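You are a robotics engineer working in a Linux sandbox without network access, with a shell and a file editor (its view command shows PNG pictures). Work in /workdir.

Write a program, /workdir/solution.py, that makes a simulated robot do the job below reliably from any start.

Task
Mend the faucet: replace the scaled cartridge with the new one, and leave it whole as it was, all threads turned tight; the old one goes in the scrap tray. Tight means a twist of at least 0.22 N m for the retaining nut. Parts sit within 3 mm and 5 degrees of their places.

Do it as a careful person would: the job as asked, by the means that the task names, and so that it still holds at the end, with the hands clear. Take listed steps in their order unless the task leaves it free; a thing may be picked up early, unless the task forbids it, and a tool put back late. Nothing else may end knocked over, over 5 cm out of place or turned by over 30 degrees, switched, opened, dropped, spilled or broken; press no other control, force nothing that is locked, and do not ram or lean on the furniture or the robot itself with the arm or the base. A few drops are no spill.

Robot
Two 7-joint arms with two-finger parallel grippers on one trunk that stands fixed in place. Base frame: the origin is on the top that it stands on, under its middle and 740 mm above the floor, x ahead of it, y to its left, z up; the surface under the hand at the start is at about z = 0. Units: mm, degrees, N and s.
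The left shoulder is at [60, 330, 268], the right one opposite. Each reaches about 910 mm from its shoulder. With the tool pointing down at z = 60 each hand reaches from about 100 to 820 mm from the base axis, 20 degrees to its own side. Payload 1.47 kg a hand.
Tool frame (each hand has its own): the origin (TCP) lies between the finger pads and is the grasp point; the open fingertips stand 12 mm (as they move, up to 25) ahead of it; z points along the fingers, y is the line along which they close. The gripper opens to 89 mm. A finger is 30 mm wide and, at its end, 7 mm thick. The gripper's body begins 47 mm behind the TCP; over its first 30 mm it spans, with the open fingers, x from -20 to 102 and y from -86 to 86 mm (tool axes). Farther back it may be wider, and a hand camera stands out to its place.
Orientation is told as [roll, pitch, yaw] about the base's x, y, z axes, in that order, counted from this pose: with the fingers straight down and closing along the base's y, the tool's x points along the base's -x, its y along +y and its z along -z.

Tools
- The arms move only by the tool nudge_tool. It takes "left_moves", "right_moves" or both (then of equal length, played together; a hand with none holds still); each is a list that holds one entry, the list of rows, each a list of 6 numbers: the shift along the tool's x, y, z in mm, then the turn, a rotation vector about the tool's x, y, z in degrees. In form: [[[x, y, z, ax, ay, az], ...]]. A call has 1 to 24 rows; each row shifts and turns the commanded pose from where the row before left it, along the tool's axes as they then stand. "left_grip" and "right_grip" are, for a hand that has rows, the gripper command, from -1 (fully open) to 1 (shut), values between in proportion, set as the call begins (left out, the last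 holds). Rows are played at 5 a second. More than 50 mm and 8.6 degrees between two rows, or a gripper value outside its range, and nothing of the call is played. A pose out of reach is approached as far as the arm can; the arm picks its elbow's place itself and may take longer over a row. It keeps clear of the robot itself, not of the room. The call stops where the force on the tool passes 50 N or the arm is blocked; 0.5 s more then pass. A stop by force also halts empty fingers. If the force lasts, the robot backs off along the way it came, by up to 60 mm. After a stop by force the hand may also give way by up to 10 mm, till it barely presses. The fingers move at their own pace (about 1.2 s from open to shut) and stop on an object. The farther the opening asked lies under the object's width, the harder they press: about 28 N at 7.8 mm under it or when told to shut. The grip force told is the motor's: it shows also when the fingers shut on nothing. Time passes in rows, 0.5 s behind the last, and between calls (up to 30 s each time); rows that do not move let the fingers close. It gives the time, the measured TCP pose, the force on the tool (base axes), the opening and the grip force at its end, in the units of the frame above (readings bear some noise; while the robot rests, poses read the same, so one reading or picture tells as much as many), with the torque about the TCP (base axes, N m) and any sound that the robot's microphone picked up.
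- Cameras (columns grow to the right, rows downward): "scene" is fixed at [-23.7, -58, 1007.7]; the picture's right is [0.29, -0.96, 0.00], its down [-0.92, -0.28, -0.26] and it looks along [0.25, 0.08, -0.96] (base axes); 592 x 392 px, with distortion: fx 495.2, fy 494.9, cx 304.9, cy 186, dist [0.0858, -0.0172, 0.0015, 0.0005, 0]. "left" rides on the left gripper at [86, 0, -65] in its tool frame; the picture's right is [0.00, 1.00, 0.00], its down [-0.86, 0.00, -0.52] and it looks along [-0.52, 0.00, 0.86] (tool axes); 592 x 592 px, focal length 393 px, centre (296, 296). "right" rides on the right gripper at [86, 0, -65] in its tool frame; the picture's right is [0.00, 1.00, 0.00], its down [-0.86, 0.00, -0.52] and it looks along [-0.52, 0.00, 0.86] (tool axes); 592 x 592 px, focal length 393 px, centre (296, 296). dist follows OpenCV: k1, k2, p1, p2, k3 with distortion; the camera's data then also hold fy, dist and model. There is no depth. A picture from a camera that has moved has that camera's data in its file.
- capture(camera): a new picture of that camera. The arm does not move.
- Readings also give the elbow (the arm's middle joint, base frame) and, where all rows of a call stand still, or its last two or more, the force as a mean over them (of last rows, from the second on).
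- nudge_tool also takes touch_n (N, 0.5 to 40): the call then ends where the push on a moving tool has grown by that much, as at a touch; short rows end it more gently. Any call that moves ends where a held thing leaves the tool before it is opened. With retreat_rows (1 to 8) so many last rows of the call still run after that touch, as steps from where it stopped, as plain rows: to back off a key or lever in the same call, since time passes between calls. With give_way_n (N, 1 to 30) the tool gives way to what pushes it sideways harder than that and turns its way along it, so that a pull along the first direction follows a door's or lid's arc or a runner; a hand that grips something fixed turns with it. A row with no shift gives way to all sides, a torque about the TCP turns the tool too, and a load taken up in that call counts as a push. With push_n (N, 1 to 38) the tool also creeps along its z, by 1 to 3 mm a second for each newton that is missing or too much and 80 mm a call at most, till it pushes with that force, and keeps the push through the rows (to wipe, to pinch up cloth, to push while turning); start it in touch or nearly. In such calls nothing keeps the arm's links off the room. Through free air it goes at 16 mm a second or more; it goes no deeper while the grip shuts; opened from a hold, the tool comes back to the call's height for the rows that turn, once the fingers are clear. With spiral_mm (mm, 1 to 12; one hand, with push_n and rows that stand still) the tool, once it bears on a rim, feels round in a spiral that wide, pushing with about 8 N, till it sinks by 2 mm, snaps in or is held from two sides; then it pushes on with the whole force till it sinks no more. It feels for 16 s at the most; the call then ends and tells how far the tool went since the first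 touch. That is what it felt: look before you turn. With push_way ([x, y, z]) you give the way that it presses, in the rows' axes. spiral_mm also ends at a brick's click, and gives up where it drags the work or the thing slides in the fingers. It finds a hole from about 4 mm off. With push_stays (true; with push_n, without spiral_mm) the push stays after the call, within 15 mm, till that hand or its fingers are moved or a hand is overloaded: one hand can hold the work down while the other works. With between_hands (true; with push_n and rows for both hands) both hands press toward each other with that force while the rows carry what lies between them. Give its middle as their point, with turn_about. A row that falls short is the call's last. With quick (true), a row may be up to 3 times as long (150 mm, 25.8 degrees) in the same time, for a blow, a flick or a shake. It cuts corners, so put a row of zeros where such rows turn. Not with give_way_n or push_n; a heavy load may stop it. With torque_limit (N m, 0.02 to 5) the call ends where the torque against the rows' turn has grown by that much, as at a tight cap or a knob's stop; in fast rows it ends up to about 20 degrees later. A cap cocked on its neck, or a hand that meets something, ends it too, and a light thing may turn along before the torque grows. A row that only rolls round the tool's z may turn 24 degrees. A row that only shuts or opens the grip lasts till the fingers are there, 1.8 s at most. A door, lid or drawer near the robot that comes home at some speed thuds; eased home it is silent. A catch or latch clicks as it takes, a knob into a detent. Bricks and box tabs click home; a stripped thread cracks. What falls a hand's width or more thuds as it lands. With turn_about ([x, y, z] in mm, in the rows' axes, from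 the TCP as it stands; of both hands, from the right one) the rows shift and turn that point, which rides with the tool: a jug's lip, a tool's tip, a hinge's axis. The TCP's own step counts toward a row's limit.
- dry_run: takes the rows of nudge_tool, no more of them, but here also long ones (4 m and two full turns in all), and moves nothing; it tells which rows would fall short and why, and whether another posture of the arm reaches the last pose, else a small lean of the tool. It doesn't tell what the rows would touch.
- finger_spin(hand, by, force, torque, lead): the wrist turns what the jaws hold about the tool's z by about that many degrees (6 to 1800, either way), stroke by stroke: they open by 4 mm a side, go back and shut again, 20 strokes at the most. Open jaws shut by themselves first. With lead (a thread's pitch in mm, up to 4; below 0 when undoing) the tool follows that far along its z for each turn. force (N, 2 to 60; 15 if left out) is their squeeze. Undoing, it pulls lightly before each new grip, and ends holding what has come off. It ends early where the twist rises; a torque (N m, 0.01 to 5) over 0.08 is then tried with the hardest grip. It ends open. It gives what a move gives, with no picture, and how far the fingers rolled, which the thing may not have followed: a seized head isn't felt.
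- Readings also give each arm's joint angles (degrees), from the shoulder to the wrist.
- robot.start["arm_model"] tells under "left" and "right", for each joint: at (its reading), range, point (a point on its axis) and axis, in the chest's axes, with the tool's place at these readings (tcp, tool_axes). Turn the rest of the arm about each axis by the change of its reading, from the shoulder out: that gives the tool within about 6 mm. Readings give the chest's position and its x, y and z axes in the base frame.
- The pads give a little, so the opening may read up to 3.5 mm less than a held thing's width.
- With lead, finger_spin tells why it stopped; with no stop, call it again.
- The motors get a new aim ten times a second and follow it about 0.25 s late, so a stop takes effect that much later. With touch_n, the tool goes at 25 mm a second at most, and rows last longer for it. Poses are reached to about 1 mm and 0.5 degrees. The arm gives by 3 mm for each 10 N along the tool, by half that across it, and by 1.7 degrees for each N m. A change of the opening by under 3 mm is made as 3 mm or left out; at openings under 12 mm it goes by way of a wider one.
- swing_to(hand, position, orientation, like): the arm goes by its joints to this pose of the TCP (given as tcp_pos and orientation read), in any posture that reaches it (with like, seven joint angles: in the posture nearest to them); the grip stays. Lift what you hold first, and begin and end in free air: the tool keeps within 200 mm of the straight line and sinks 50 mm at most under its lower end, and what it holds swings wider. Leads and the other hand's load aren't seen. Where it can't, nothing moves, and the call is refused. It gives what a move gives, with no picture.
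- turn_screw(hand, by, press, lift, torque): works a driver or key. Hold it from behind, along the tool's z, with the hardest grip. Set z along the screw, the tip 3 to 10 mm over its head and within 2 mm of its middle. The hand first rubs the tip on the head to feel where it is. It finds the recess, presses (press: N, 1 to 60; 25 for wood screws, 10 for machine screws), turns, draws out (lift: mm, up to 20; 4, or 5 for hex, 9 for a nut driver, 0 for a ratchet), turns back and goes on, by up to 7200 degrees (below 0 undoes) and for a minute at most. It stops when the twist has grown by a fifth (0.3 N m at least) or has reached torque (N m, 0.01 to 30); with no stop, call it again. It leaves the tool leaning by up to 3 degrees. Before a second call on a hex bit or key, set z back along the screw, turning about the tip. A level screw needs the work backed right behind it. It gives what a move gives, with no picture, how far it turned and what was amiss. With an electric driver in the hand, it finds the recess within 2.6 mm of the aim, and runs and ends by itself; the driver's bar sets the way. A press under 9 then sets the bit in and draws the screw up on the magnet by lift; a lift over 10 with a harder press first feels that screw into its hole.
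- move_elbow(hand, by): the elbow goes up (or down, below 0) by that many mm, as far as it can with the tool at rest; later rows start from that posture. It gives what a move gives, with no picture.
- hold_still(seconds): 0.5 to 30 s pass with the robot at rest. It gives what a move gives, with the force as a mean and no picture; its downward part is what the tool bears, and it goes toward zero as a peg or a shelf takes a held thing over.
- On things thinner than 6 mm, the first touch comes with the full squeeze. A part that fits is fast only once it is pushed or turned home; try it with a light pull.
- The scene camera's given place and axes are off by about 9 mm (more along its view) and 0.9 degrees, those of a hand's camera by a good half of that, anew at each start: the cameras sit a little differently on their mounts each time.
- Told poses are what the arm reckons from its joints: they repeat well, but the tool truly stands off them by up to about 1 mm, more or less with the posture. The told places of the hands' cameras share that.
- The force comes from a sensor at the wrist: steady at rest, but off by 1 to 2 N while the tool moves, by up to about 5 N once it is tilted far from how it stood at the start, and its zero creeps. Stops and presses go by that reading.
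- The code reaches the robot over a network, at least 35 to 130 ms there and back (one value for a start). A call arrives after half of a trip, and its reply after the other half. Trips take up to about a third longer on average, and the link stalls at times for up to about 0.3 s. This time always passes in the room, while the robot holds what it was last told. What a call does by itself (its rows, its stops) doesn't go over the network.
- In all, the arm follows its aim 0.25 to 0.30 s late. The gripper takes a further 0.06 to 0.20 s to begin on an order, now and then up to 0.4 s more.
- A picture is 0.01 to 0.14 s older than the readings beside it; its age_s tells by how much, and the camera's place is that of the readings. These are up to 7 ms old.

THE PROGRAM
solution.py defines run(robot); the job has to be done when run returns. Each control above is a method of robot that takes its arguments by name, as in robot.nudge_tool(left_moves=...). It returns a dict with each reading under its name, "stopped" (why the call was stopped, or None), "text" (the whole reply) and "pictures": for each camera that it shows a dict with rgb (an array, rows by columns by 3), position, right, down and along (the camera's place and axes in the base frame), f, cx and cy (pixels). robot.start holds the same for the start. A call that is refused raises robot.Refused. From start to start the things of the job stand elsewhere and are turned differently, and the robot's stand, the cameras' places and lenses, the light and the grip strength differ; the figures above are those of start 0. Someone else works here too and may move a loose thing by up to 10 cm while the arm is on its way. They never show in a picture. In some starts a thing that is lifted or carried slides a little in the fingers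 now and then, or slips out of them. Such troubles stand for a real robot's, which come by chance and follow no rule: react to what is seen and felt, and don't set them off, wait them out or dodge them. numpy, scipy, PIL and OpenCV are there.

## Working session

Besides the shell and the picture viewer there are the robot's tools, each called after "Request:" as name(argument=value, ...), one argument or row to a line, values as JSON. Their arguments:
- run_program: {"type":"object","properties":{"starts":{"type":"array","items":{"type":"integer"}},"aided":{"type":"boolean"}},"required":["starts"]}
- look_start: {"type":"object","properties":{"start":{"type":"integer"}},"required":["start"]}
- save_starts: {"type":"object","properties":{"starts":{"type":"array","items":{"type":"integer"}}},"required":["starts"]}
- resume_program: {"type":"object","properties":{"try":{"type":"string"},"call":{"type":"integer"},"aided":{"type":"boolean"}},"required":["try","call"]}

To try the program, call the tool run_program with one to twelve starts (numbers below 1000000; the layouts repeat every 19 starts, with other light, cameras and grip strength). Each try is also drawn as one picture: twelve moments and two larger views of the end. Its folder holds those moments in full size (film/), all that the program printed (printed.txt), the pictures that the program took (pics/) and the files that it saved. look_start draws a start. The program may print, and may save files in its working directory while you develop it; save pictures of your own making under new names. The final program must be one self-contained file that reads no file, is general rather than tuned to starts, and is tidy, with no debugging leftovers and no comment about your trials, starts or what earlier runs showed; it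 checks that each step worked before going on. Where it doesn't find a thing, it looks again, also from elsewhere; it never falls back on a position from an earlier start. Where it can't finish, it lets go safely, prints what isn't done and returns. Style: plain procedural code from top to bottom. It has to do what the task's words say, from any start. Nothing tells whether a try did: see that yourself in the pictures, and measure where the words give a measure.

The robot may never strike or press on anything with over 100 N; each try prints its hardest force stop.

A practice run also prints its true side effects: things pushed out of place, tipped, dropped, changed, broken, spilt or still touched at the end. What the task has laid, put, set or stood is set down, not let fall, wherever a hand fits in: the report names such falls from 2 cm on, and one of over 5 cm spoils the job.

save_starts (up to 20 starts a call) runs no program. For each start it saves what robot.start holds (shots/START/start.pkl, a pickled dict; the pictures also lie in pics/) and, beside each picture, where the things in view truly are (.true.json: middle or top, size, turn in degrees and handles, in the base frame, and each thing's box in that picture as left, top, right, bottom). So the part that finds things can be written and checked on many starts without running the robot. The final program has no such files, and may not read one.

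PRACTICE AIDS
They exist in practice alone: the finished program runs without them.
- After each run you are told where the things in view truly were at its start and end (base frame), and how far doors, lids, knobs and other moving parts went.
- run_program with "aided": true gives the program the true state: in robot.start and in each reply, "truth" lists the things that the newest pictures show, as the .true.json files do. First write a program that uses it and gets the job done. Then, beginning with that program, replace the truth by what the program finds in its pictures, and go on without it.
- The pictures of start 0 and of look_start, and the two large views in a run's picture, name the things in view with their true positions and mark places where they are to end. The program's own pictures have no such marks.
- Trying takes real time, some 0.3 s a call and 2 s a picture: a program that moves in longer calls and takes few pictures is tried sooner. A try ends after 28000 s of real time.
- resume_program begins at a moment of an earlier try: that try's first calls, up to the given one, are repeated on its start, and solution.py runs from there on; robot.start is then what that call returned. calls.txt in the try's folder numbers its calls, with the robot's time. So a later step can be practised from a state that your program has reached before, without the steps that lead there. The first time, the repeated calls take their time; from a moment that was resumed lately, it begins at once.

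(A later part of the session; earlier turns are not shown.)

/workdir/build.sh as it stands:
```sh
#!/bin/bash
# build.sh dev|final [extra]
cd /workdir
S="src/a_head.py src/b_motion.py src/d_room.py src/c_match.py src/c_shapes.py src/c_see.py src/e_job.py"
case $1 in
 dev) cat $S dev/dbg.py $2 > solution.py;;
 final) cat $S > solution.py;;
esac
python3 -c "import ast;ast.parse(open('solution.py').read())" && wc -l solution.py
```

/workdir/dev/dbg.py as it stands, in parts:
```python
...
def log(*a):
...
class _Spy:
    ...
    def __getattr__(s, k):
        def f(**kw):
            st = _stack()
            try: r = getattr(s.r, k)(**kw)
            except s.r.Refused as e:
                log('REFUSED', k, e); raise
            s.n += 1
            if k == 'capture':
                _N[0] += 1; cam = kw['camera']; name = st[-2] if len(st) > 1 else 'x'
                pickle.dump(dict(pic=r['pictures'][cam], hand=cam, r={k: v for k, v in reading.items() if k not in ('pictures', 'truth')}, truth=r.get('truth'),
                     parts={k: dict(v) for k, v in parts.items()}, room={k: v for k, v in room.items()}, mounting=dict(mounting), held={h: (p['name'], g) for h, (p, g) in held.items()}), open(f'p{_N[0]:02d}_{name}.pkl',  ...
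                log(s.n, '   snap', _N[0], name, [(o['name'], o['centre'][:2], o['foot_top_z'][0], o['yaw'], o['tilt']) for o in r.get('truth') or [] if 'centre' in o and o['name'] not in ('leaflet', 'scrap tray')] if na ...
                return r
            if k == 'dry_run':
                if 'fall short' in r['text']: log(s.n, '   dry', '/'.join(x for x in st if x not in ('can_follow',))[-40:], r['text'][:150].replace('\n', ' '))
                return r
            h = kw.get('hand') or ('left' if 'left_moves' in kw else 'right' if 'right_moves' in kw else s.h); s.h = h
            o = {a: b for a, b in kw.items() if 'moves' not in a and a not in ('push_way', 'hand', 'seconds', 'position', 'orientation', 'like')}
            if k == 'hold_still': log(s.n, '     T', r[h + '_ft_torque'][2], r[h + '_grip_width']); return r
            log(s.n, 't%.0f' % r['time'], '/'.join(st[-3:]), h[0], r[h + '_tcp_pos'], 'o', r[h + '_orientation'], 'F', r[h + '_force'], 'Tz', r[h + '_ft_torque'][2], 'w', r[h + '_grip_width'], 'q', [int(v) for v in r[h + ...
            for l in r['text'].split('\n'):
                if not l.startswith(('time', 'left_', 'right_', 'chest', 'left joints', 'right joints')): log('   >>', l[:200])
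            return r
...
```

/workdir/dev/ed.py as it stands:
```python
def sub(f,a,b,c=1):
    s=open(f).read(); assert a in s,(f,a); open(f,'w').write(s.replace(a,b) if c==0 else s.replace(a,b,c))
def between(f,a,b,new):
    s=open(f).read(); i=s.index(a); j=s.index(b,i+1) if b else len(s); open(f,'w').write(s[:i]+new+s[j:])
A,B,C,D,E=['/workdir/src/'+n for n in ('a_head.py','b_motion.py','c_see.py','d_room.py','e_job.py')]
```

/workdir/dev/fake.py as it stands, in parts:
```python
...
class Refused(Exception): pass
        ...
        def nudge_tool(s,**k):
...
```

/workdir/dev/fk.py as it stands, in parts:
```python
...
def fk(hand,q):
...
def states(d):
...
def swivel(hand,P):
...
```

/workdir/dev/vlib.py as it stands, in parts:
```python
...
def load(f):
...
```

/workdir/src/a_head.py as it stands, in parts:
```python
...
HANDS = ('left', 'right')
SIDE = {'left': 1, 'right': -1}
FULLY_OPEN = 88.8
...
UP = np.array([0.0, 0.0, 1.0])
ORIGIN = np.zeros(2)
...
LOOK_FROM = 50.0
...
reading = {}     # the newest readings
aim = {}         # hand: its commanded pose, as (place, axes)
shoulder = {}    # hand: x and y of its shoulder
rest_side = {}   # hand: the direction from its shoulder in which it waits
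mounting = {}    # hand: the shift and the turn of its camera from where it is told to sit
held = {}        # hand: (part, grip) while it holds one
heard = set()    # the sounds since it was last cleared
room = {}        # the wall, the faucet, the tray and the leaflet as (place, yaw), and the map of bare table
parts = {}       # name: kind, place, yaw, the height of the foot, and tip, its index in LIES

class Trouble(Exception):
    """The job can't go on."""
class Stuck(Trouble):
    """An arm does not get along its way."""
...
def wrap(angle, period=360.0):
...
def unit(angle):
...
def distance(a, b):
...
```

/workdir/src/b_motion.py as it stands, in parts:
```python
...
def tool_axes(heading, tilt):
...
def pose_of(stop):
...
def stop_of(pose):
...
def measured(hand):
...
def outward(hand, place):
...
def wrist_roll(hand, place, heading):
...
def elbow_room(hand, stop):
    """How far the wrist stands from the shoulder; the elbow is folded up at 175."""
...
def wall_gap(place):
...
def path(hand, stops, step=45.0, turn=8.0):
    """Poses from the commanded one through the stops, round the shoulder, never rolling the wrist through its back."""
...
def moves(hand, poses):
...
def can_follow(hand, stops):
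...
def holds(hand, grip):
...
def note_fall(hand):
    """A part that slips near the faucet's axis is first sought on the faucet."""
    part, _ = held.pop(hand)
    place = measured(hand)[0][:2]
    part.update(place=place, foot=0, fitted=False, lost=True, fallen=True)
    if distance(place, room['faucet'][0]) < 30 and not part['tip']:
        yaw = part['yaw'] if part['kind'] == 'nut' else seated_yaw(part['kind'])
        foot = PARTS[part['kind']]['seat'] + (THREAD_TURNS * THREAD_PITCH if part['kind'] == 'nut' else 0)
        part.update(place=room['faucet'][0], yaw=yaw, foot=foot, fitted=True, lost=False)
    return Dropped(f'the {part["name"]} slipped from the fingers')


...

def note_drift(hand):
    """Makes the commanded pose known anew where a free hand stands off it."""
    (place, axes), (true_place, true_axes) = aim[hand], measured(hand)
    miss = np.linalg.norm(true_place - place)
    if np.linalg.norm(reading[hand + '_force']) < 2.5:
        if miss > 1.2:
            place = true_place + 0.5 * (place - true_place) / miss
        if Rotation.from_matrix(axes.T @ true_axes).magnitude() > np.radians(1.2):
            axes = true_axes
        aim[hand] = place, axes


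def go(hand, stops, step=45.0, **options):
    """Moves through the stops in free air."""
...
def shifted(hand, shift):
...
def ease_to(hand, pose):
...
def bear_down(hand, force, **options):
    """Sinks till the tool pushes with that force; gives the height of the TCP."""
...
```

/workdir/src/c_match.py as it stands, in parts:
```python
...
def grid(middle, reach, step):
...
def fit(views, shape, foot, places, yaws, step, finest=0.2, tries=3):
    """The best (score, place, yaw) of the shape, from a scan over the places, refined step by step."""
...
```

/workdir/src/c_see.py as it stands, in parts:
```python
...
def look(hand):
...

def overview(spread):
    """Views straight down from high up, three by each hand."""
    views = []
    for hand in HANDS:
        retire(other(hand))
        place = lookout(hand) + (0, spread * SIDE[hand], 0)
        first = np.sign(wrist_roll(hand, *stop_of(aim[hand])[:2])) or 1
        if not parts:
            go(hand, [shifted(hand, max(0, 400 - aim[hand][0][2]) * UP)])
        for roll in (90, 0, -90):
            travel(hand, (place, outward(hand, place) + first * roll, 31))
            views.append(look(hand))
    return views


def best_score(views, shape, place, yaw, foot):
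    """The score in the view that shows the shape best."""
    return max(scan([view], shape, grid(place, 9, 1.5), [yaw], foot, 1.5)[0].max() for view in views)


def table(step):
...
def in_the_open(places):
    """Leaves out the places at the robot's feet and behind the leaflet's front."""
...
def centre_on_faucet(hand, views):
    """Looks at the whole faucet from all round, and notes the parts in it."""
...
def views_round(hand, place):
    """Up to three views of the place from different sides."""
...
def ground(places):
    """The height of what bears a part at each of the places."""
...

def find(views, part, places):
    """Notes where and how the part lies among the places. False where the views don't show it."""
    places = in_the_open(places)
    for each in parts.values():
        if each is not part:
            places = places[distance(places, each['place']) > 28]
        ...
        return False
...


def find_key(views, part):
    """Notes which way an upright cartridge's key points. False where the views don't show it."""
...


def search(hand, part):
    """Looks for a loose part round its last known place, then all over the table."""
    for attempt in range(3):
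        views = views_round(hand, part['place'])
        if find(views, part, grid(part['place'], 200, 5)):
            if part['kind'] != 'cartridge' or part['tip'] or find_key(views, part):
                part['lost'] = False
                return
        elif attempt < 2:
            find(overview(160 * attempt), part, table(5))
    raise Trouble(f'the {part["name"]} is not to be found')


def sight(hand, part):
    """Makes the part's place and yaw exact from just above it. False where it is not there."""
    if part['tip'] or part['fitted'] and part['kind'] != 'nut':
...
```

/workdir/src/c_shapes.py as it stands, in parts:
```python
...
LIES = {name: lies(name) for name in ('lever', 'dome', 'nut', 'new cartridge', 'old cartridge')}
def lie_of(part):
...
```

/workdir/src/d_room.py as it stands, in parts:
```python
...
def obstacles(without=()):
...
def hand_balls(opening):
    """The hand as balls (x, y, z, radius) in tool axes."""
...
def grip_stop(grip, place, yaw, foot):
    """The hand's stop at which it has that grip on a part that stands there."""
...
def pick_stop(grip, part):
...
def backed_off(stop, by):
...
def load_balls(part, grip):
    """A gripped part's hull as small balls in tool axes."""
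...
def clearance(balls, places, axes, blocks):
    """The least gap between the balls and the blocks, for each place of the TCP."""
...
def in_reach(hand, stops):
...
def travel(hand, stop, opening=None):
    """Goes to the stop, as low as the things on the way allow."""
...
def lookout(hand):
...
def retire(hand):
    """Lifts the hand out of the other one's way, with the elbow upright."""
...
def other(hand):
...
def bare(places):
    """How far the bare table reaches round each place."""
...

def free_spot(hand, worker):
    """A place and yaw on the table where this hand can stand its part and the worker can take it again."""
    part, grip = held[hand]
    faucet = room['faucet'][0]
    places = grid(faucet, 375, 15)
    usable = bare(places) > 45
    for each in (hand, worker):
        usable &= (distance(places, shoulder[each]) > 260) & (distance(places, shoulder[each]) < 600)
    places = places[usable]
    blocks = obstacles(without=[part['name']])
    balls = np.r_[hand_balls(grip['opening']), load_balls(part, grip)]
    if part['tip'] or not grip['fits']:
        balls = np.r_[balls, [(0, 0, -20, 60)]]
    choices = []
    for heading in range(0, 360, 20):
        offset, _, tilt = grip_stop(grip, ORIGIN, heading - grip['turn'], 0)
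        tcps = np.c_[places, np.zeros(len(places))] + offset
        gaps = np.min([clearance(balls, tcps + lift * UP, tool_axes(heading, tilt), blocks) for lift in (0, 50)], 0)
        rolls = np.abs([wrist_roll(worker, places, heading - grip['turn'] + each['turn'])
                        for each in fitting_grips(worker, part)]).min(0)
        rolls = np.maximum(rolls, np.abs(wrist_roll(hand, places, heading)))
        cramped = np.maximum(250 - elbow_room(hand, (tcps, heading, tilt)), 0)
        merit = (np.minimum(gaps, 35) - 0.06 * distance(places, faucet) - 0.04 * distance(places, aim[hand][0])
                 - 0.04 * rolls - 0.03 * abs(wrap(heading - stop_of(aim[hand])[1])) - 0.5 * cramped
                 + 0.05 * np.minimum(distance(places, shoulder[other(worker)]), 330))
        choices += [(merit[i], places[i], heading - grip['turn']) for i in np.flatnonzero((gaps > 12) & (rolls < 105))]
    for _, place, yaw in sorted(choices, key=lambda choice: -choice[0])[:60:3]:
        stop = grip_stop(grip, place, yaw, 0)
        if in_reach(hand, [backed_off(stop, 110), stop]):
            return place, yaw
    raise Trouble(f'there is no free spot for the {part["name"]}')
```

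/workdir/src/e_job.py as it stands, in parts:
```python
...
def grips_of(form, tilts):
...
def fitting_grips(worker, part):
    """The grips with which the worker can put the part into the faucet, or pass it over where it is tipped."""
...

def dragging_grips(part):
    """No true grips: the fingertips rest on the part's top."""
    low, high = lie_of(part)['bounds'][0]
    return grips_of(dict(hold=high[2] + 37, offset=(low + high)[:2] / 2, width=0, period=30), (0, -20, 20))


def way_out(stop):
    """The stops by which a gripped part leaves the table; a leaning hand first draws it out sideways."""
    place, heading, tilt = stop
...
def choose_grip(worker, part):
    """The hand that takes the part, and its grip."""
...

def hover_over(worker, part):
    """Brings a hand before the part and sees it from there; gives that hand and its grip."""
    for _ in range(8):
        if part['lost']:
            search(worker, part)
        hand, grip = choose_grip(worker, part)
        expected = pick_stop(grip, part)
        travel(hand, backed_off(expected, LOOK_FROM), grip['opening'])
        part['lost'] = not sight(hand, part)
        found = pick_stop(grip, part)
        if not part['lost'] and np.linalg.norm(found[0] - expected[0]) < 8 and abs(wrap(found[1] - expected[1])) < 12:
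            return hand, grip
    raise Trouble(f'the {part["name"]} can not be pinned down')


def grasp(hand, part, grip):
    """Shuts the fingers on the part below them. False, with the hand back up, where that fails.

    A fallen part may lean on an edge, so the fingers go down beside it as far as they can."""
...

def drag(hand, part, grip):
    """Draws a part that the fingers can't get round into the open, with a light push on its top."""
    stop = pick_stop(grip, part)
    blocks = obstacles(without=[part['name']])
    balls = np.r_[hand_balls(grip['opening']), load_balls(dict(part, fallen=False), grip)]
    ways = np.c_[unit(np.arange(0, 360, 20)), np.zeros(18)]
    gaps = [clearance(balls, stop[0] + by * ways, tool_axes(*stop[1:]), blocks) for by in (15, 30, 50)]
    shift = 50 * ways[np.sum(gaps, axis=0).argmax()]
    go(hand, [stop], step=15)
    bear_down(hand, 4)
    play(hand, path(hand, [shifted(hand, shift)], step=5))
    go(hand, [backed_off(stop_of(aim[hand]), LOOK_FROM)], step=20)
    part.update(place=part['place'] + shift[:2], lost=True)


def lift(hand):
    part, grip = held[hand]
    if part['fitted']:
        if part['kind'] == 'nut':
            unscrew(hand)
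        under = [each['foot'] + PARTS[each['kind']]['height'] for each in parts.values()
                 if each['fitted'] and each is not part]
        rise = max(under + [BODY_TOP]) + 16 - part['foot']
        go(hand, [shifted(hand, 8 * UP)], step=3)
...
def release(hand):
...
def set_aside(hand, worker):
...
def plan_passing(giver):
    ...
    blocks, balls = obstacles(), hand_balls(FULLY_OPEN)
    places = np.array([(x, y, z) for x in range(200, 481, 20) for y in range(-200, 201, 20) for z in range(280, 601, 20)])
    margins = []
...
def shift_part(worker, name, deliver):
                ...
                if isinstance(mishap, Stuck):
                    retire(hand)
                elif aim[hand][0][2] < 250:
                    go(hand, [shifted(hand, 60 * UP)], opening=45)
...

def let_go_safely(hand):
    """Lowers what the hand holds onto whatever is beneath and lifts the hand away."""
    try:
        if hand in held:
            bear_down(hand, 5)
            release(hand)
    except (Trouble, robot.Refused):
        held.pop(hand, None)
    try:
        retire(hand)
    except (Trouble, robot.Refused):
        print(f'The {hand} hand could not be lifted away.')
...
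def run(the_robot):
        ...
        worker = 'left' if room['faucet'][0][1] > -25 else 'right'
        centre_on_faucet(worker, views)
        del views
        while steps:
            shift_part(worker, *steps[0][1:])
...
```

```bash
cd /workdir && cat > /tmp/w.py <<'E'
exec(open('/workdir/dev/fk.py').read())
for d,h0,c in (('032_start159','left',246),('033_start154','right',230),('033_start166','left',268),('033_start160','left',464),('033_start163','left',883)):
    d='runs/'+d; s=pickle.load(open(sorted(glob.glob(d+'/p*.pkl'))[-1],'rb')); room.update(s['room']); print(d)
    for n,st,h,p,q,le in states(d):
        if c-7<n<c+5 and h==h0: P,_=fk(h,q); print(' ',n,st[-28:],p.round(),q,'gap',round(wall_gap(P[3])),'sw',round(swivel(h,P)),le[:50])
E
python3 /tmp/w.py; grep -E "^24[3-9] " runs/032_start159/log.txt | cut -c1-200
```

```text
runs/032_start159
  241 search/views_round/travel [213. 111. 539.] [55, -27, 1, 89, -3, 114, 45] gap 262 sw 1 
  242 search/views_round/travel [188.  79. 457.] [65, -40, 1, 115, -4, 94, 25] gap 226 sw 2 
  243 search/views_round/travel [188.  80. 457.] [65, -40, 1, 116, -4, 94, 25] gap 226 sw 2 
  244 search/views_round/travel [162.  47. 373.] [76, -49, -3, 138, -4, 73, 5] gap 178 sw -5 
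  245 search/views_round/travel [162.  48. 373.] [76, -50, -3, 138, -4, 73, 5] gap 176 sw -5 
  246 search/views_round/travel [136.  13. 286.] [88, -52, -15, 155, -3, 51, -20] gap 130 sw -20 
  247 search/views_round/travel [136.  14. 286.] [80, -50, -8, 155, 4, 51, -27] gap 161 sw -10 
  248 search/views_round/travel [116. -13. 218.] [94, -42, -24, 161, 10, 37, -54] gap 141 sw -20 
runs/033_start154
  224 search/overview/travel [ 260. -110.  449.] [66, -55, -4, 132, -18, 75, 29] gap 180 sw 11 
  225 search/overview/travel [ 260. -110.  450.] [66, -55, -4, 132, -18, 75, 29] gap 180 sw 11 
  226 search/overview/travel [ 260. -110.  450.] [71, -57, -10, 133, -17, 73, 16] gap 155 sw 29 
  229 search/overview/travel [ 260. -110.  450.] [61, -56, -6, 133, -10, 72, 9] gap 194 sw 17 
  230 search/overview/travel [ 260. -110.  450.] [70, -57, -15, 132, -8, 73, -9] gap 154 sw 40 
  231 search/overview/travel [ 260. -110.  450.] [48, -54, -5, 132, 8, 73, -25] gap 243 sw 13 
  232 search/overview/travel [ 260. -110.  450.] [60, -49, -18, 126, 9, 80, -50] gap 194 sw 35 
  233 search/overview/travel [ 260. -110.  450.] [34, -44, -5, 125, 24, 86, -64] gap 286 sw 9 
  234 search/overview/travel [ 260. -110.  450.] [45, -34, -14, 115, 23, 97, -87] gap 246 sw 16 
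runs/033_start166
  262 search/overview/travel [261. 111. 450.] [65, -55, -4, 133, -18, 74, 28] gap 177 sw -11 
  263 search/overview/travel [260. 111. 450.] [65, -55, -4, 133, -18, 74, 28] gap 177 sw -11 
  264 search/overview/travel [260. 111. 451.] [71, -57, -10, 133, -17, 73, 15] gap 149 sw -29 
  267 search/overview/travel [260. 110. 451.] [61, -56, -6, 133, -9, 72, 9] gap 187 sw -17 
  268 search/overview/travel [260. 110. 450.] [70, -57, -15, 132, -8, 73, -10] gap 148 sw -40 
  269 search/overview/travel [260. 110. 450.] [47, -54, -5, 132, 8, 73, -26] gap 240 sw -13 
  270 search/overview/travel [261. 111. 451.] [59, -48, -18, 126, 10, 80, -51] gap 192 sw -33 
  271 search/overview/travel [260. 111. 451.] [30, -44, -3, 125, 26, 87, -67] gap 294 sw -5 
  272 search/overview/travel [260. 110. 451.] [40, -33, -11, 115, 24, 98, -90] gap 255 sw -12 
runs/033_start160
  460 search/overview/travel [260. 270. 450.] [40, -48, 7, 123, -26, 107, 90] gap 297 sw 16 
  461 search/overview/travel [260. 269. 450.] [52, -60, 1, 130, -29, 101, 70] gap 248 sw 5 
  462 search/overview/travel [261. 270. 450.] [64, -71, -5, 134, -31, 98, 49] gap 186 sw -71 
  463 search/overview/travel [261. 270. 450.] [64, -71, -5, 134, -31, 98, 49] gap 186 sw -71 
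  464 search/overview/travel [260. 270. 450.] [69, -75, -8, 134, -31, 97, 38] gap 159 sw -107 
  467 search/overview/travel [260. 270. 450.] [38, -72, -4, 136, -14, 85, 16] gap 303 sw -64 
  468 search/overview/travel [260. 270. 451.] [47, -75, -12, 135, -13, 87, 0] gap 255 sw -97 
runs/033_start163
  877 search/views_round/travel [ 394. -142.  220.] [85, 36, -38, 75, 9, 84, 124] gap 382 sw 23 
  880 choose_grip/retire/travel [353. -66. 289.] [95, 7, -40, 99, -5, 78, 112] gap 312 sw 5 
  881 choose_grip/retire/travel [300.  36. 381.] [100, -24, -35, 110, -18, 90, 97] gap 194 sw -21 
  882 choose_grip/retire/travel [300.  35. 380.] [90, -22, -28, 110, -14, 89, 94] gap 212 sw -16 
  883 choose_grip/retire/travel [260. 110. 449.] [90, -34, -25, 106, -14, 104, 78] gap 173 sw -30 
  884 over_over/choose_grip/retire [260. 110. 449.] [79, -32, -19, 107, -10, 103, 73] gap 200 sw -22 
  885 over_over/choose_grip/retire [260. 110. 449.] [79, -32, -19, 107, -10, 103, 73] gap 200 sw -22 
  886 over_over/choose_grip/retire [260. 110. 449.] [64, -30, -10, 107, -5, 102, 66] gap 235 sw -11 
  887 over_over/choose_grip/retire [231. 134. 599.] [62, -15, -8, 64, -3, 130, 63] gap 262 sw -7 
243 t366 search/views_round/travel l [188.3, 79.5, 457.2] o [0.1, 11.4, 140.0] F [-0.5, -0.7, 0.2] Tz 0.02 w 88.8 q [65, -40, 1, 116, -4, 94, 25] {'by': 200}
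244 t368 search/views_round/travel l [162.2, 47.3, 372.8] o [-0.1, 18.4, 110.9] F [-0.6, -0.6, 0.3] Tz 0.05 w 88.8 q [76, -49, -3, 138, -4, 73, 5] {'grip': -1.0}
245 t368 search/views_round/travel l [162.5, 47.5, 373.1] o [0.0, 18.5, 111.0] F [-0.5, -0.7, 0.1] Tz 0.04 w 88.8 q [76, -50, -3, 138, -4, 73, 5] {'by': 200}
246 t370 search/views_round/travel l [135.6, 13.3, 285.9] o [0.1, 25.6, 81.9] F [-0.2, -0.7, 0.2] Tz 0.02 w 88.8 q [88, -52, -15, 155, -3, 51, -20] {'grip': -1.0}
247 t371 search/views_round/travel l [136.3, 13.5, 285.5] o [0.2, 25.5, 81.9] F [-0.4, -0.5, 0.3] Tz 0.04 w 88.8 q [80, -50, -8, 155, 4, 51, -27] {'by': 200}
248 t372 search/views_round/travel l [116.1, -12.7, 217.9] o [0.4, 31.0, 60.3] F [-0.2, -1.0, 0.6] Tz -0.02 w 88.8 q [94, -42, -24, 161, 10, 37, -54] {'grip': -1.0}
249    snap 21 views_round [('cartridge', [96.0, -53.0], 0.0, 73.0, 0), ('dome cover', [95.0, 100.0], 0.0, -1.0, 0), ('faucet lever', [191.0, 74.0], 0.0, 79.0, 0)]
```

```bash
cd /workdir && cp -r src dev/bak/src_033 && cat > /tmp/extra.py <<'E'

_play = play
def play(hand, poses, opening=None, **options):
    for p in poses:
        ok = _play(hand, [p], opening, **options)
        log('E', hand, reading[hand + '_tcp_pos'], reading[hand + '_elbow'], reading[hand + '_joint angles'])
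    return ok
def run(r):
    global robot
    robot = _Spy(r)
    reading.update(robot.start)
    room['wall'] = np.array([1500.0, 0.0]), 0.0
    for hand in HANDS:
        aim[hand] = measured(hand)
        shoulder[hand] = np.array(robot.start['arm_model'][hand]['point'][0][:2])
        rest_side[hand] = outward(hand, aim[hand][0])
        mounting[hand] = np.zeros(6)
    overview(0)
E
./build.sh dev /tmp/extra.py
```

```text
1570 solution.py
```

Request:
run_program(
  starts=[166,154],
  aided=true,
)

```text
start 166: the program ran to its end; ended at 89 s after 118 calls; force stops 0; side effects: none; picture: runs/034_start166/film.png
truly, at the start (base frame, mm): cartridge middle [134.0, -95.0, 37.0], turned 156.0 degrees; dome cover middle [285.0, -210.0, 97.0], turned -25.0 degrees; faucet lever middle [315.0, -224.0, 119.0], turned -25.0 degrees; faucet scrap top [466.0, -390.0, 4.0], turned -68.0 degrees; leaflet middle [423.0, -35.0, 133.0], turned -38.0 degrees; scrap tray middle [466.0, -390.0, 13.0], turned -68.0 degrees
truly, at the end (base frame, mm): cartridge middle [134.0, -95.0, 37.0], turned 156.0 degrees; dome cover middle [285.0, -210.0, 97.0], turned -25.0 degrees; faucet lever middle [315.0, -224.0, 119.0], turned -25.0 degrees; faucet scrap top [466.0, -390.0, 4.0], turned -68.0 degrees; leaflet middle [423.0, -35.0, 133.0], turned -38.0 degrees

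start 154: the program ran to its end; ended at 103 s after 134 calls; force stops 0; side effects: none; picture: runs/034_start154/film.png
truly, at the start (base frame, mm): cartridge middle [202.0, 329.0, 37.0], turned 22.0 degrees; dome cover middle [285.0, 210.0, 97.0], turned -115.0 degrees; faucet lever middle [271.0, 180.0, 119.0], turned -115.0 degrees; leaflet middle [499.0, 65.0, 133.0], turned -144.0 degrees
truly, at the end (base frame, mm): cartridge middle [202.0, 329.0, 37.0], turned 22.0 degrees; dome cover middle [285.0, 210.0, 97.0], turned -115.0 degrees; faucet lever middle [271.0, 180.0, 119.0], turned -115.0 degrees; faucet scrap top [68.0, 135.0, 4.0], turned -158.0 degrees
```

```bash
cd /workdir && cat > /tmp/w.py <<'E'
exec(open('/workdir/dev/vlib.py').read())
import re,ast
for st,h,n in ((166,'left',45),(154,'right',-45)):
    sh=np.array([60,330*SIDE[h]]); out=[]
    for l in open(f'runs/{sys.argv[1]}_start{st}/log.txt'):
        m=re.match(r'E (\w+) (\[.*?\]) (\[.*?\]) (\[.*\])',l)
        if m and m[1]==h:
            e=np.array(ast.literal_eval(m[3])); out.append((round(262-(e[:2]-sh)@unit(n)),round(e[2])))
    print(st,out)
E
python3 /tmp/w.py 034; python3 - <<'E'
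import pickle,glob
for f in sorted(glob.glob('/workdir/shots/*/start.pkl'),key=lambda f:int(f.split('/')[-2]))[:19]:
    s=pickle.load(open(f,'rb')); print(f.split('/')[-2],s['left_tcp_pos'],s['left_elbow'],s['right_tcp_pos'],s['right_elbow'],s['arm_model']['left']['point'][0])
E
```

```text
166 [(244, 545), (242, 542), (242, 542), (245, 550), (249, 556), (254, 561), (262, 565), (272, 565), (286, 562), (300, 554), (300, 554), (300, 554), (309, 550), (318, 545), (329, 538), (342, 531), (354, 523), (368, 513), (381, 504), (395, 494), (412, 483), (427, 470), (440, 460), (452, 449), (468, 437), (468, 437), (468, 437), (481, 426), (492, 415), (501, 406), (512, 396), (520, 389), (526, 383), (531, 378), (537, 371), (540, 368), (542, 366), (542, 369), (538, 380), (533, 390), (533, 390), (533, 390), (512, 428), (486, 464), (450, 498), (407, 528), (353, 551)]
154 [(249, 541), (248, 536), (251, 546), (254, 554), (258, 559), (261, 563), (264, 565), (267, 566), (270, 566), (273, 565), (275, 565), (276, 564), (264, 565), (264, 565), (263, 561), (261, 556), (258, 553), (254, 550), (249, 548), (245, 548), (241, 550), (241, 550), (241, 550), (245, 546), (251, 541), (258, 534), (268, 528), (273, 521), (285, 513), (296, 506), (309, 500), (323, 492), (338, 483), (351, 476), (367, 469), (381, 462), (381, 462), (381, 462), (395, 456), (408, 451), (423, 445), (436, 441), (451, 436), (462, 434), (473, 430), (482, 428), (491, 427), (497, 426), (505, 423), (509, 423), (512, 424), (512, 424)]
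0 [366.1, 138.5, 355.2] [29.0, 397.1, 557.2] [409.1, -216.0, 315.1] [69.0, -472.1, 529.0] [60.0, 330.0, 0.0]
1 [322.1, 222.8, 387.8] [13.0, 487.1, 516.2] [389.4, -41.7, 310.4] [66.1, -321.0, 564.9] [60.0, 330.0, 0.0]
2 [362.7, 528.0, 319.0] [18.0, 275.0, 558.0] [391.0, 17.9, 365.0] [99.9, -289.0, 560.1] [60.0, 330.0, 0.0]
3 [390.0, -28.8, 353.9] [103.0, 285.2, 558.9] [370.1, -543.0, 399.7] [46.0, -281.1, 561.1] [60.0, 330.0, 0.0]
4 [319.8, -29.9, 367.4] [67.9, 311.1, 564.9] [362.9, -511.6, 360.0] [32.0, -248.1, 552.9] [60.0, 330.0, 0.0]
5 [406.7, 424.8, 313.0] [36.0, 213.0, 540.9] [389.2, -42.8, 324.5] [65.1, -321.0, 566.0] [60.0, 330.0, 0.0]
6 [319.3, -27.1, 400.9] [71.1, 307.8, 564.8] [374.6, -428.9, 376.0] [15.1, -218.1, 540.0] [60.0, 330.0, 0.0]
7 [313.6, -62.8, 397.3] [87.0, 287.7, 561.0] [328.4, -479.1, 388.6] [6.0, -219.8, 538.9] [60.0, 330.0, 0.0]
8 [462.4, -20.3, 321.6] [145.8, 264.9, 546.1] [352.1, -394.3, 338.2] [-17.1, -192.0, 520.1] [60.0, 330.0, 0.0]
9 [391.4, -4.7, 381.8] [95.2, 293.8, 560.6] [362.8, -528.3, 357.8] [40.0, -254.1, 554.9] [60.0, 330.0, 0.0]
10 [387.6, -56.0, 321.8] [111.9, 270.0, 555.1] [388.7, -427.0, 370.6] [20.0, -227.1, 543.9] [60.0, 330.0, 0.0]
11 [462.7, -6.4, 307.2] [139.0, 272.9, 549.0] [408.0, -434.5, 336.5] [29.9, -239.2, 549.9] [60.0, 330.0, 0.0]
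12 [349.0, 303.9, 353.0] [-17.9, 494.1, 504.0] [462.2, -24.9, 314.0] [123.9, -285.9, 554.9] [60.0, 330.0, 0.0]
13 [382.5, 82.1, 305.1] [48.2, 346.2, 565.1] [372.5, -275.0, 345.8] [35.9, -517.0, 498.0] [60.0, 330.0, 0.0]
14 [461.0, -31.9, 318.1] [153.1, 261.9, 543.1] [444.7, -492.2, 378.9] [72.9, -293.9, 563.0] [60.0, 330.0, 0.0]
15 [314.8, -59.9, 412.9] [88.9, 286.1, 560.9] [380.0, -444.8, 362.4] [23.0, -223.0, 543.0] [60.0, 330.0, 0.0]
16 [373.8, 116.4, 359.7] [45.9, 384.9, 560.0] [357.2, -160.3, 411.2] [40.0, -419.9, 551.2] [60.0, 330.0, 0.0]
17 [316.8, -47.9, 368.1] [77.0, 300.9, 564.0] [328.4, -384.5, 392.6] [-27.1, -190.0, 516.1] [60.0, 330.0, 0.0]
18 [317.8, 39.8, 408.1] [31.9, 340.9, 564.0] [322.0, -223.6, 382.0] [5.0, -482.0, 518.0] [60.0, 330.0, 0.0]
```

```bash
cd /workdir && cat > /tmp/e.py <<'E'
exec(open('/workdir/dev/ed.py').read())
between(B,'def play(','def note_drift','''def elbow_gap(hand):
    return wall_gap(reading[hand + '_elbow'])


def play(hand, poses, opening=None, **options):
    """Moves through the poses. False where the robot stopped early or fell short.

    An arm that stands by the wall goes in short stages, and its elbow is raised when it strays toward the wall."""
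    if opening is not None:
        options[hand + '_grip'] = float(1 - 2 * opening / FULLY_OPEN)
    while poses:
        if elbow_gap(hand) < 235:
            reading.update(robot.move_elbow(hand=hand, by=200))
        before, gap = aim[hand], elbow_gap(hand)
        size = 1 if gap < 235 else 3 if wall_gap(shoulder[hand]) < 450 else 24
        batch, poses = poses[:size], poses[size:]
        reading.update(robot.nudge_tool(**moves(hand, batch), **options))
        heard.update(re.findall(r'heard: (\\w+)', reading['text']))
        arrived = not reading['stopped'] and 'out of reach' not in reading['text']
        aim[hand] = batch[-1] if arrived else measured(hand)
        if hand in held and not holds(hand, held[hand][1]):
            raise note_fall(hand)
        if size == 1 and elbow_gap(hand) < min(gap - 2, 170):
            reading.update(robot.nudge_tool(**moves(hand, [before])))
            aim[hand] = before
            raise Stuck(f'the {hand} elbow comes too near the wall')
        if not arrived:
            return False
    return True


''')
sub(B,"distance(place, room['faucet'][0]) < 30","distance(place, room['faucet'][0]) < 60")

between(C,'def overview(','def best_score','''def overview(spread):
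    """Views straight down from high up, three by each hand. Taken again, they show only what has changed."""
    views = []
    for hand in HANDS:
        retire(other(hand))
        place = lookout(hand) + (0, spread * SIDE[hand], 0)
        if not parts:
            go(hand, [shifted(hand, max(0, 400 - aim[hand][0][2]) * UP)])
        for roll in (-90, 0, 90):
            travel(hand, (place, outward(hand, place) + SIDE[hand] * roll, 31))
            view = look(hand)
            first = first_views.setdefault((hand, spread, roll), view)
            if first is not view:
                view['levels'] = [np.int16(now) - then for now, then in zip(view['levels'], first['levels'])]
            views.append(view)
    return views


''')
sub(A,"parts = {}       #","first_views = {}  # the overviews from before the work\nparts = {}       #")
between(C,'def find(','def find_key','''def find(views, part, places, sure):
    """Notes where and how the part lies among the places. False where the views don't show it.

    Away from where the part is expected, the match has to reach the score that is given as sure."""
    places = in_the_open(places)
    for each in parts.values():
        if each is not part:
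            places = places[distance(places, each['place']) > 20]
    if not views or not len(places):
        return False
    feet = ground(places)
    fits = [(*fit(views, lie['shape'], foot, places[feet == foot], lie['yaws'], 5, finest=0.6), foot, tip)
            for tip, lie in enumerate(LIES[part['name']]) for foot in np.unique(feet)]
    _, place, yaw, foot, tip = max(fits, key=lambda result: result[0])
    least = 0.28 if distance(place, part['place']) < 20 else sure
    if best_score(views, LIES[part['name']][tip]['shape'], place, yaw, foot) < least:
        return False
    part.update(place=place, foot=foot, tip=tip, fitted=False)
    if len(lie_of(part)['yaws']) > 1:
        part['yaw'] = yaw
    return True


''')
between(C,'def search(','def sight','''def search(hand, part):
    """Looks for a loose part round its last known place, then all over the table."""
    reach = 200
    for attempt in range(3):
        views = views_round(hand, part['place'])
        if find(views, part, grid(part['place'], reach, 5), 0.55):
            if part['kind'] != 'cartridge' or part['tip'] or find_key(views, part):
                part['lost'] = False
                return
        elif attempt < 2:
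            reach = 30 if find(overview(160 * attempt), part, table(5), 0.3) else 200
    raise Trouble(f'the {part["name"]} is not to be found')


''')
between(E,'def hover_over(','def grasp','''def hover_over(worker, part):
    """Brings a hand before the part and sees it from there; gives that hand and its grip."""
    for attempt in range(8):
        known = part['place']
        if part['lost']:
            search(worker, part)
        seen_twice = attempt > 0 and distance(known, part['place']) < 5
        hand, grip = choose_grip(worker, part)
        expected = pick_stop(grip, part)
        travel(hand, backed_off(expected, LOOK_FROM), grip['opening'])
        part['lost'] = not sight(hand, part) and not seen_twice
        found = pick_stop(grip, part)
        if not part['lost'] and np.linalg.norm(found[0] - expected[0]) < 8 and abs(wrap(found[1] - expected[1])) < 12:
            return hand, grip
    raise Trouble(f'the {part["name"]} can not be pinned down')


''')
between(E,'def dragging_grips(','def way_out','''def dragging_grips(part):
    """No true grips: the lowest edge of the shut fingers rests on the middle of the part's top."""
    low, high = lie_of(part)['bounds'][0]
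    grips = grips_of(dict(hold=high[2] + 37, offset=(low + high)[:2] / 2, width=0, period=30), (0, -20, 20))
    return [dict(grip, offset=grip['offset'] + grip['tilt'] / 2 * unit(grip['turn']), opening=2) for grip in grips]


''')
between(E,'def drag(','def lift','''def drag(hand, part, grip):
    """Draws a part that the fingers can't get round into the open, with a light push on its top."""
    stop = pick_stop(grip, part)
    blocks, axes = obstacles(without=[part['name']]), pose_of(stop)[1]
    balls = np.r_[hand_balls(grip['opening']), load_balls(dict(part, fallen=False), grip)]
    shifts = np.arange(0, 200, 10)[:, None, None] * np.c_[unit(np.arange(0, 360, 10)), np.zeros(36)]
    gaps = clearance(balls, stop[0] + shifts, axes, blocks)
    scrape = np.maximum(np.minimum(gaps[0], 5) - np.minimum.accumulate(gaps), 0)
    open_air = clearance(np.zeros((1, 4)), np.r_[stop[0][:2], 70] + shifts, axes, blocks)
    merits = (np.minimum(open_air, 85) + np.minimum(gaps, 20) + np.minimum(bare(part['place'] + shifts[..., :2]), 40)
              - 6 * scrape - 0.15 * np.linalg.norm(shifts, axis=-1))
    go(hand, [stop], step=15)
    for shift in shifts[2:].reshape(-1, 3)[np.argsort(-merits[2:], axis=None)][:120:3]:
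        if can_follow(hand, [shifted(hand, shift - 12 * UP)]):
            bear_down(hand, 4)
            play(hand, path(hand, [shifted(hand, shift)], step=6), push_n=4, push_way=(axes.T @ -UP).round(4).tolist())
            aim[hand] = measured(hand)
            break
    part.update(place=part['place'] + (aim[hand][0] - stop[0])[:2], lost=True)
    go(hand, [backed_off(stop_of(aim[hand]), LOOK_FROM)], step=20)


''')
sub(E,"for z in range(280, 601, 20)])","for z in range(480, 601, 20)])")
between(E,'def let_go_safely(','    try:\n        retire(hand)','''def let_go_safely(hand):
    """Sets down what the hand holds, on a free spot or else on whatever is beneath, and lifts the hand away."""
    with suppress(Trouble, robot.Refused):
        if hand in held and not held[hand][0]['fitted']:
            set_aside(hand, hand)
    with suppress(Trouble, robot.Refused):
        if hand in held:
            place, heading, _ = stop_of(aim[hand])
            ease_to(hand, pose_of((np.r_[place[:2], 20], heading, 0)))
            release(hand)
''')
between(D,'def free_spot(',None,'''def free_spot(hand, worker):
    """A place and yaw on the table where this hand can stand its part and the worker can take it again."""
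    part, grip = held[hand]
    faucet = room['faucet'][0]
    places = grid(faucet, 375, 15)
    usable = bare(places) > 40
    for each in (hand, worker):
        usable &= (distance(places, shoulder[each]) > 260) & (distance(places, shoulder[each]) < 620)
    places = places[usable]
    blocks = obstacles(without=[part['name']])
    balls = np.r_[hand_balls(grip['opening']), load_balls(part, grip)]
    next_hand = np.array([[0, 0, 46, 60 if part['tip'] or not grip['fits'] else 0]])
    leeway = clearance(next_hand, np.c_[places, np.zeros(len(places))], np.eye(3), blocks)
    site = (0.1 * np.minimum(bare(places), 110) + 0.08 * np.minimum(wall_gap(places), wall_gap(faucet) + 80)
            - 0.06 * distance(places, faucet) - 0.04 * distance(places, aim[hand][0])
            + 0.05 * np.minimum(distance(places, shoulder[other(worker)]), 330))
    choices = []
    for heading in range(0, 360, 20):
        offset, _, tilt = grip_stop(grip, ORIGIN, heading - grip['turn'], 0)
        tcps = np.c_[places, np.zeros(len(places))] + offset
        gaps = np.min([clearance(balls, tcps + lift * UP, tool_axes(heading, tilt), blocks) for lift in (0, 50)], 0)
        rolls = np.abs([wrist_roll(worker, places, heading - grip['turn'] + each['turn'])
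                        for each in fitting_grips(worker, part)]).min(0)
        rolls = np.maximum(rolls, np.abs(wrist_roll(hand, places, heading)))
        cramped = np.maximum(250 - elbow_room(hand, (tcps, heading, tilt)), 0)
        merit = (site + np.minimum(np.minimum(gaps, leeway), 35) - 0.5 * cramped - 0.04 * rolls - 30 * (rolls > 105)
                 - 0.03 * abs(wrap(heading - stop_of(aim[hand])[1])))
        choices += [(merit[i], places[i], heading) for i in np.flatnonzero((gaps > 10) & (rolls < 125))]
    choices.sort(key=lambda choice: -choice[0])
    while choices:
        _, place, heading = choices[0]
        stop = grip_stop(grip, place, heading - grip['turn'], 0)
        if in_reach(hand, [backed_off(stop, 110), stop]):
            return place, heading - grip['turn']
        choices = [each for each in choices if distance(each[1], place) > 40 or abs(wrap(each[2] - heading)) > 45]
    raise Trouble(f'there is no free spot for the {part["name"]}')
''')
sub(E,"        centre_on_faucet(worker, views)\n        del views\n","        centre_on_faucet(worker, views)\n")
E
python3 /tmp/e.py && sed -i "s/'q', \[int(v) for v in r\[h + '_joint angles'\]\], /'q', [int(v) for v in r[h + '_joint angles']], 'eg', int(wall_gap(r[h + '_elbow'])), /" dev/dbg.py && grep -c "'eg'" dev/dbg.py && cat > /tmp/slip.py <<'E'
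SLIPS, CHANCE, WHICH = 2, 0.3, ('lever', 'dome', 'nut', 'old cartridge', 'new cartridge')
E
cat dev/slip.py >> /tmp/slip.py && ./build.sh dev /tmp/slip.py
```

```text
1
1603 solution.py
```

Request:
run_program(
  starts=[168],
  aided=true,
)

```text
start 168: the program ran to its end; ended at 841 s after 514 calls; force stops 0; side effects: none; picture: runs/035_start168/film.png
truly, at the start (base frame, mm): cartridge middle [256.0, 271.0, 37.0], turned -66.0 degrees; dome cover middle [253.0, 0.0, 97.0], turned -70.0 degrees; faucet lever middle [264.0, -31.0, 119.0], turned -70.0 degrees; faucet scrap top [261.0, -284.0, 4.0], turned -77.0 degrees; leaflet middle [577.0, 42.0, 133.0], turned -78.0 degrees; scrap tray middle [261.0, -284.0, 13.0], turned -77.0 degrees
truly, at the end (base frame, mm): dome cover middle [253.0, 0.0, 97.0], turned -70.0 degrees; faucet lever middle [264.0, -32.0, 119.0], turned -71.0 degrees; scaled cartridge middle [263.0, -284.0, 41.0], turned -80.0 degrees; faucet scrap top [261.0, -285.0, 4.0], turned -77.0 degrees
Beginning anew: the nut slipped from the fingers.
Beginning anew: the new cartridge slipped from the fingers.
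The nut is turned with 0.36 N m.
The faucet is mended.
```

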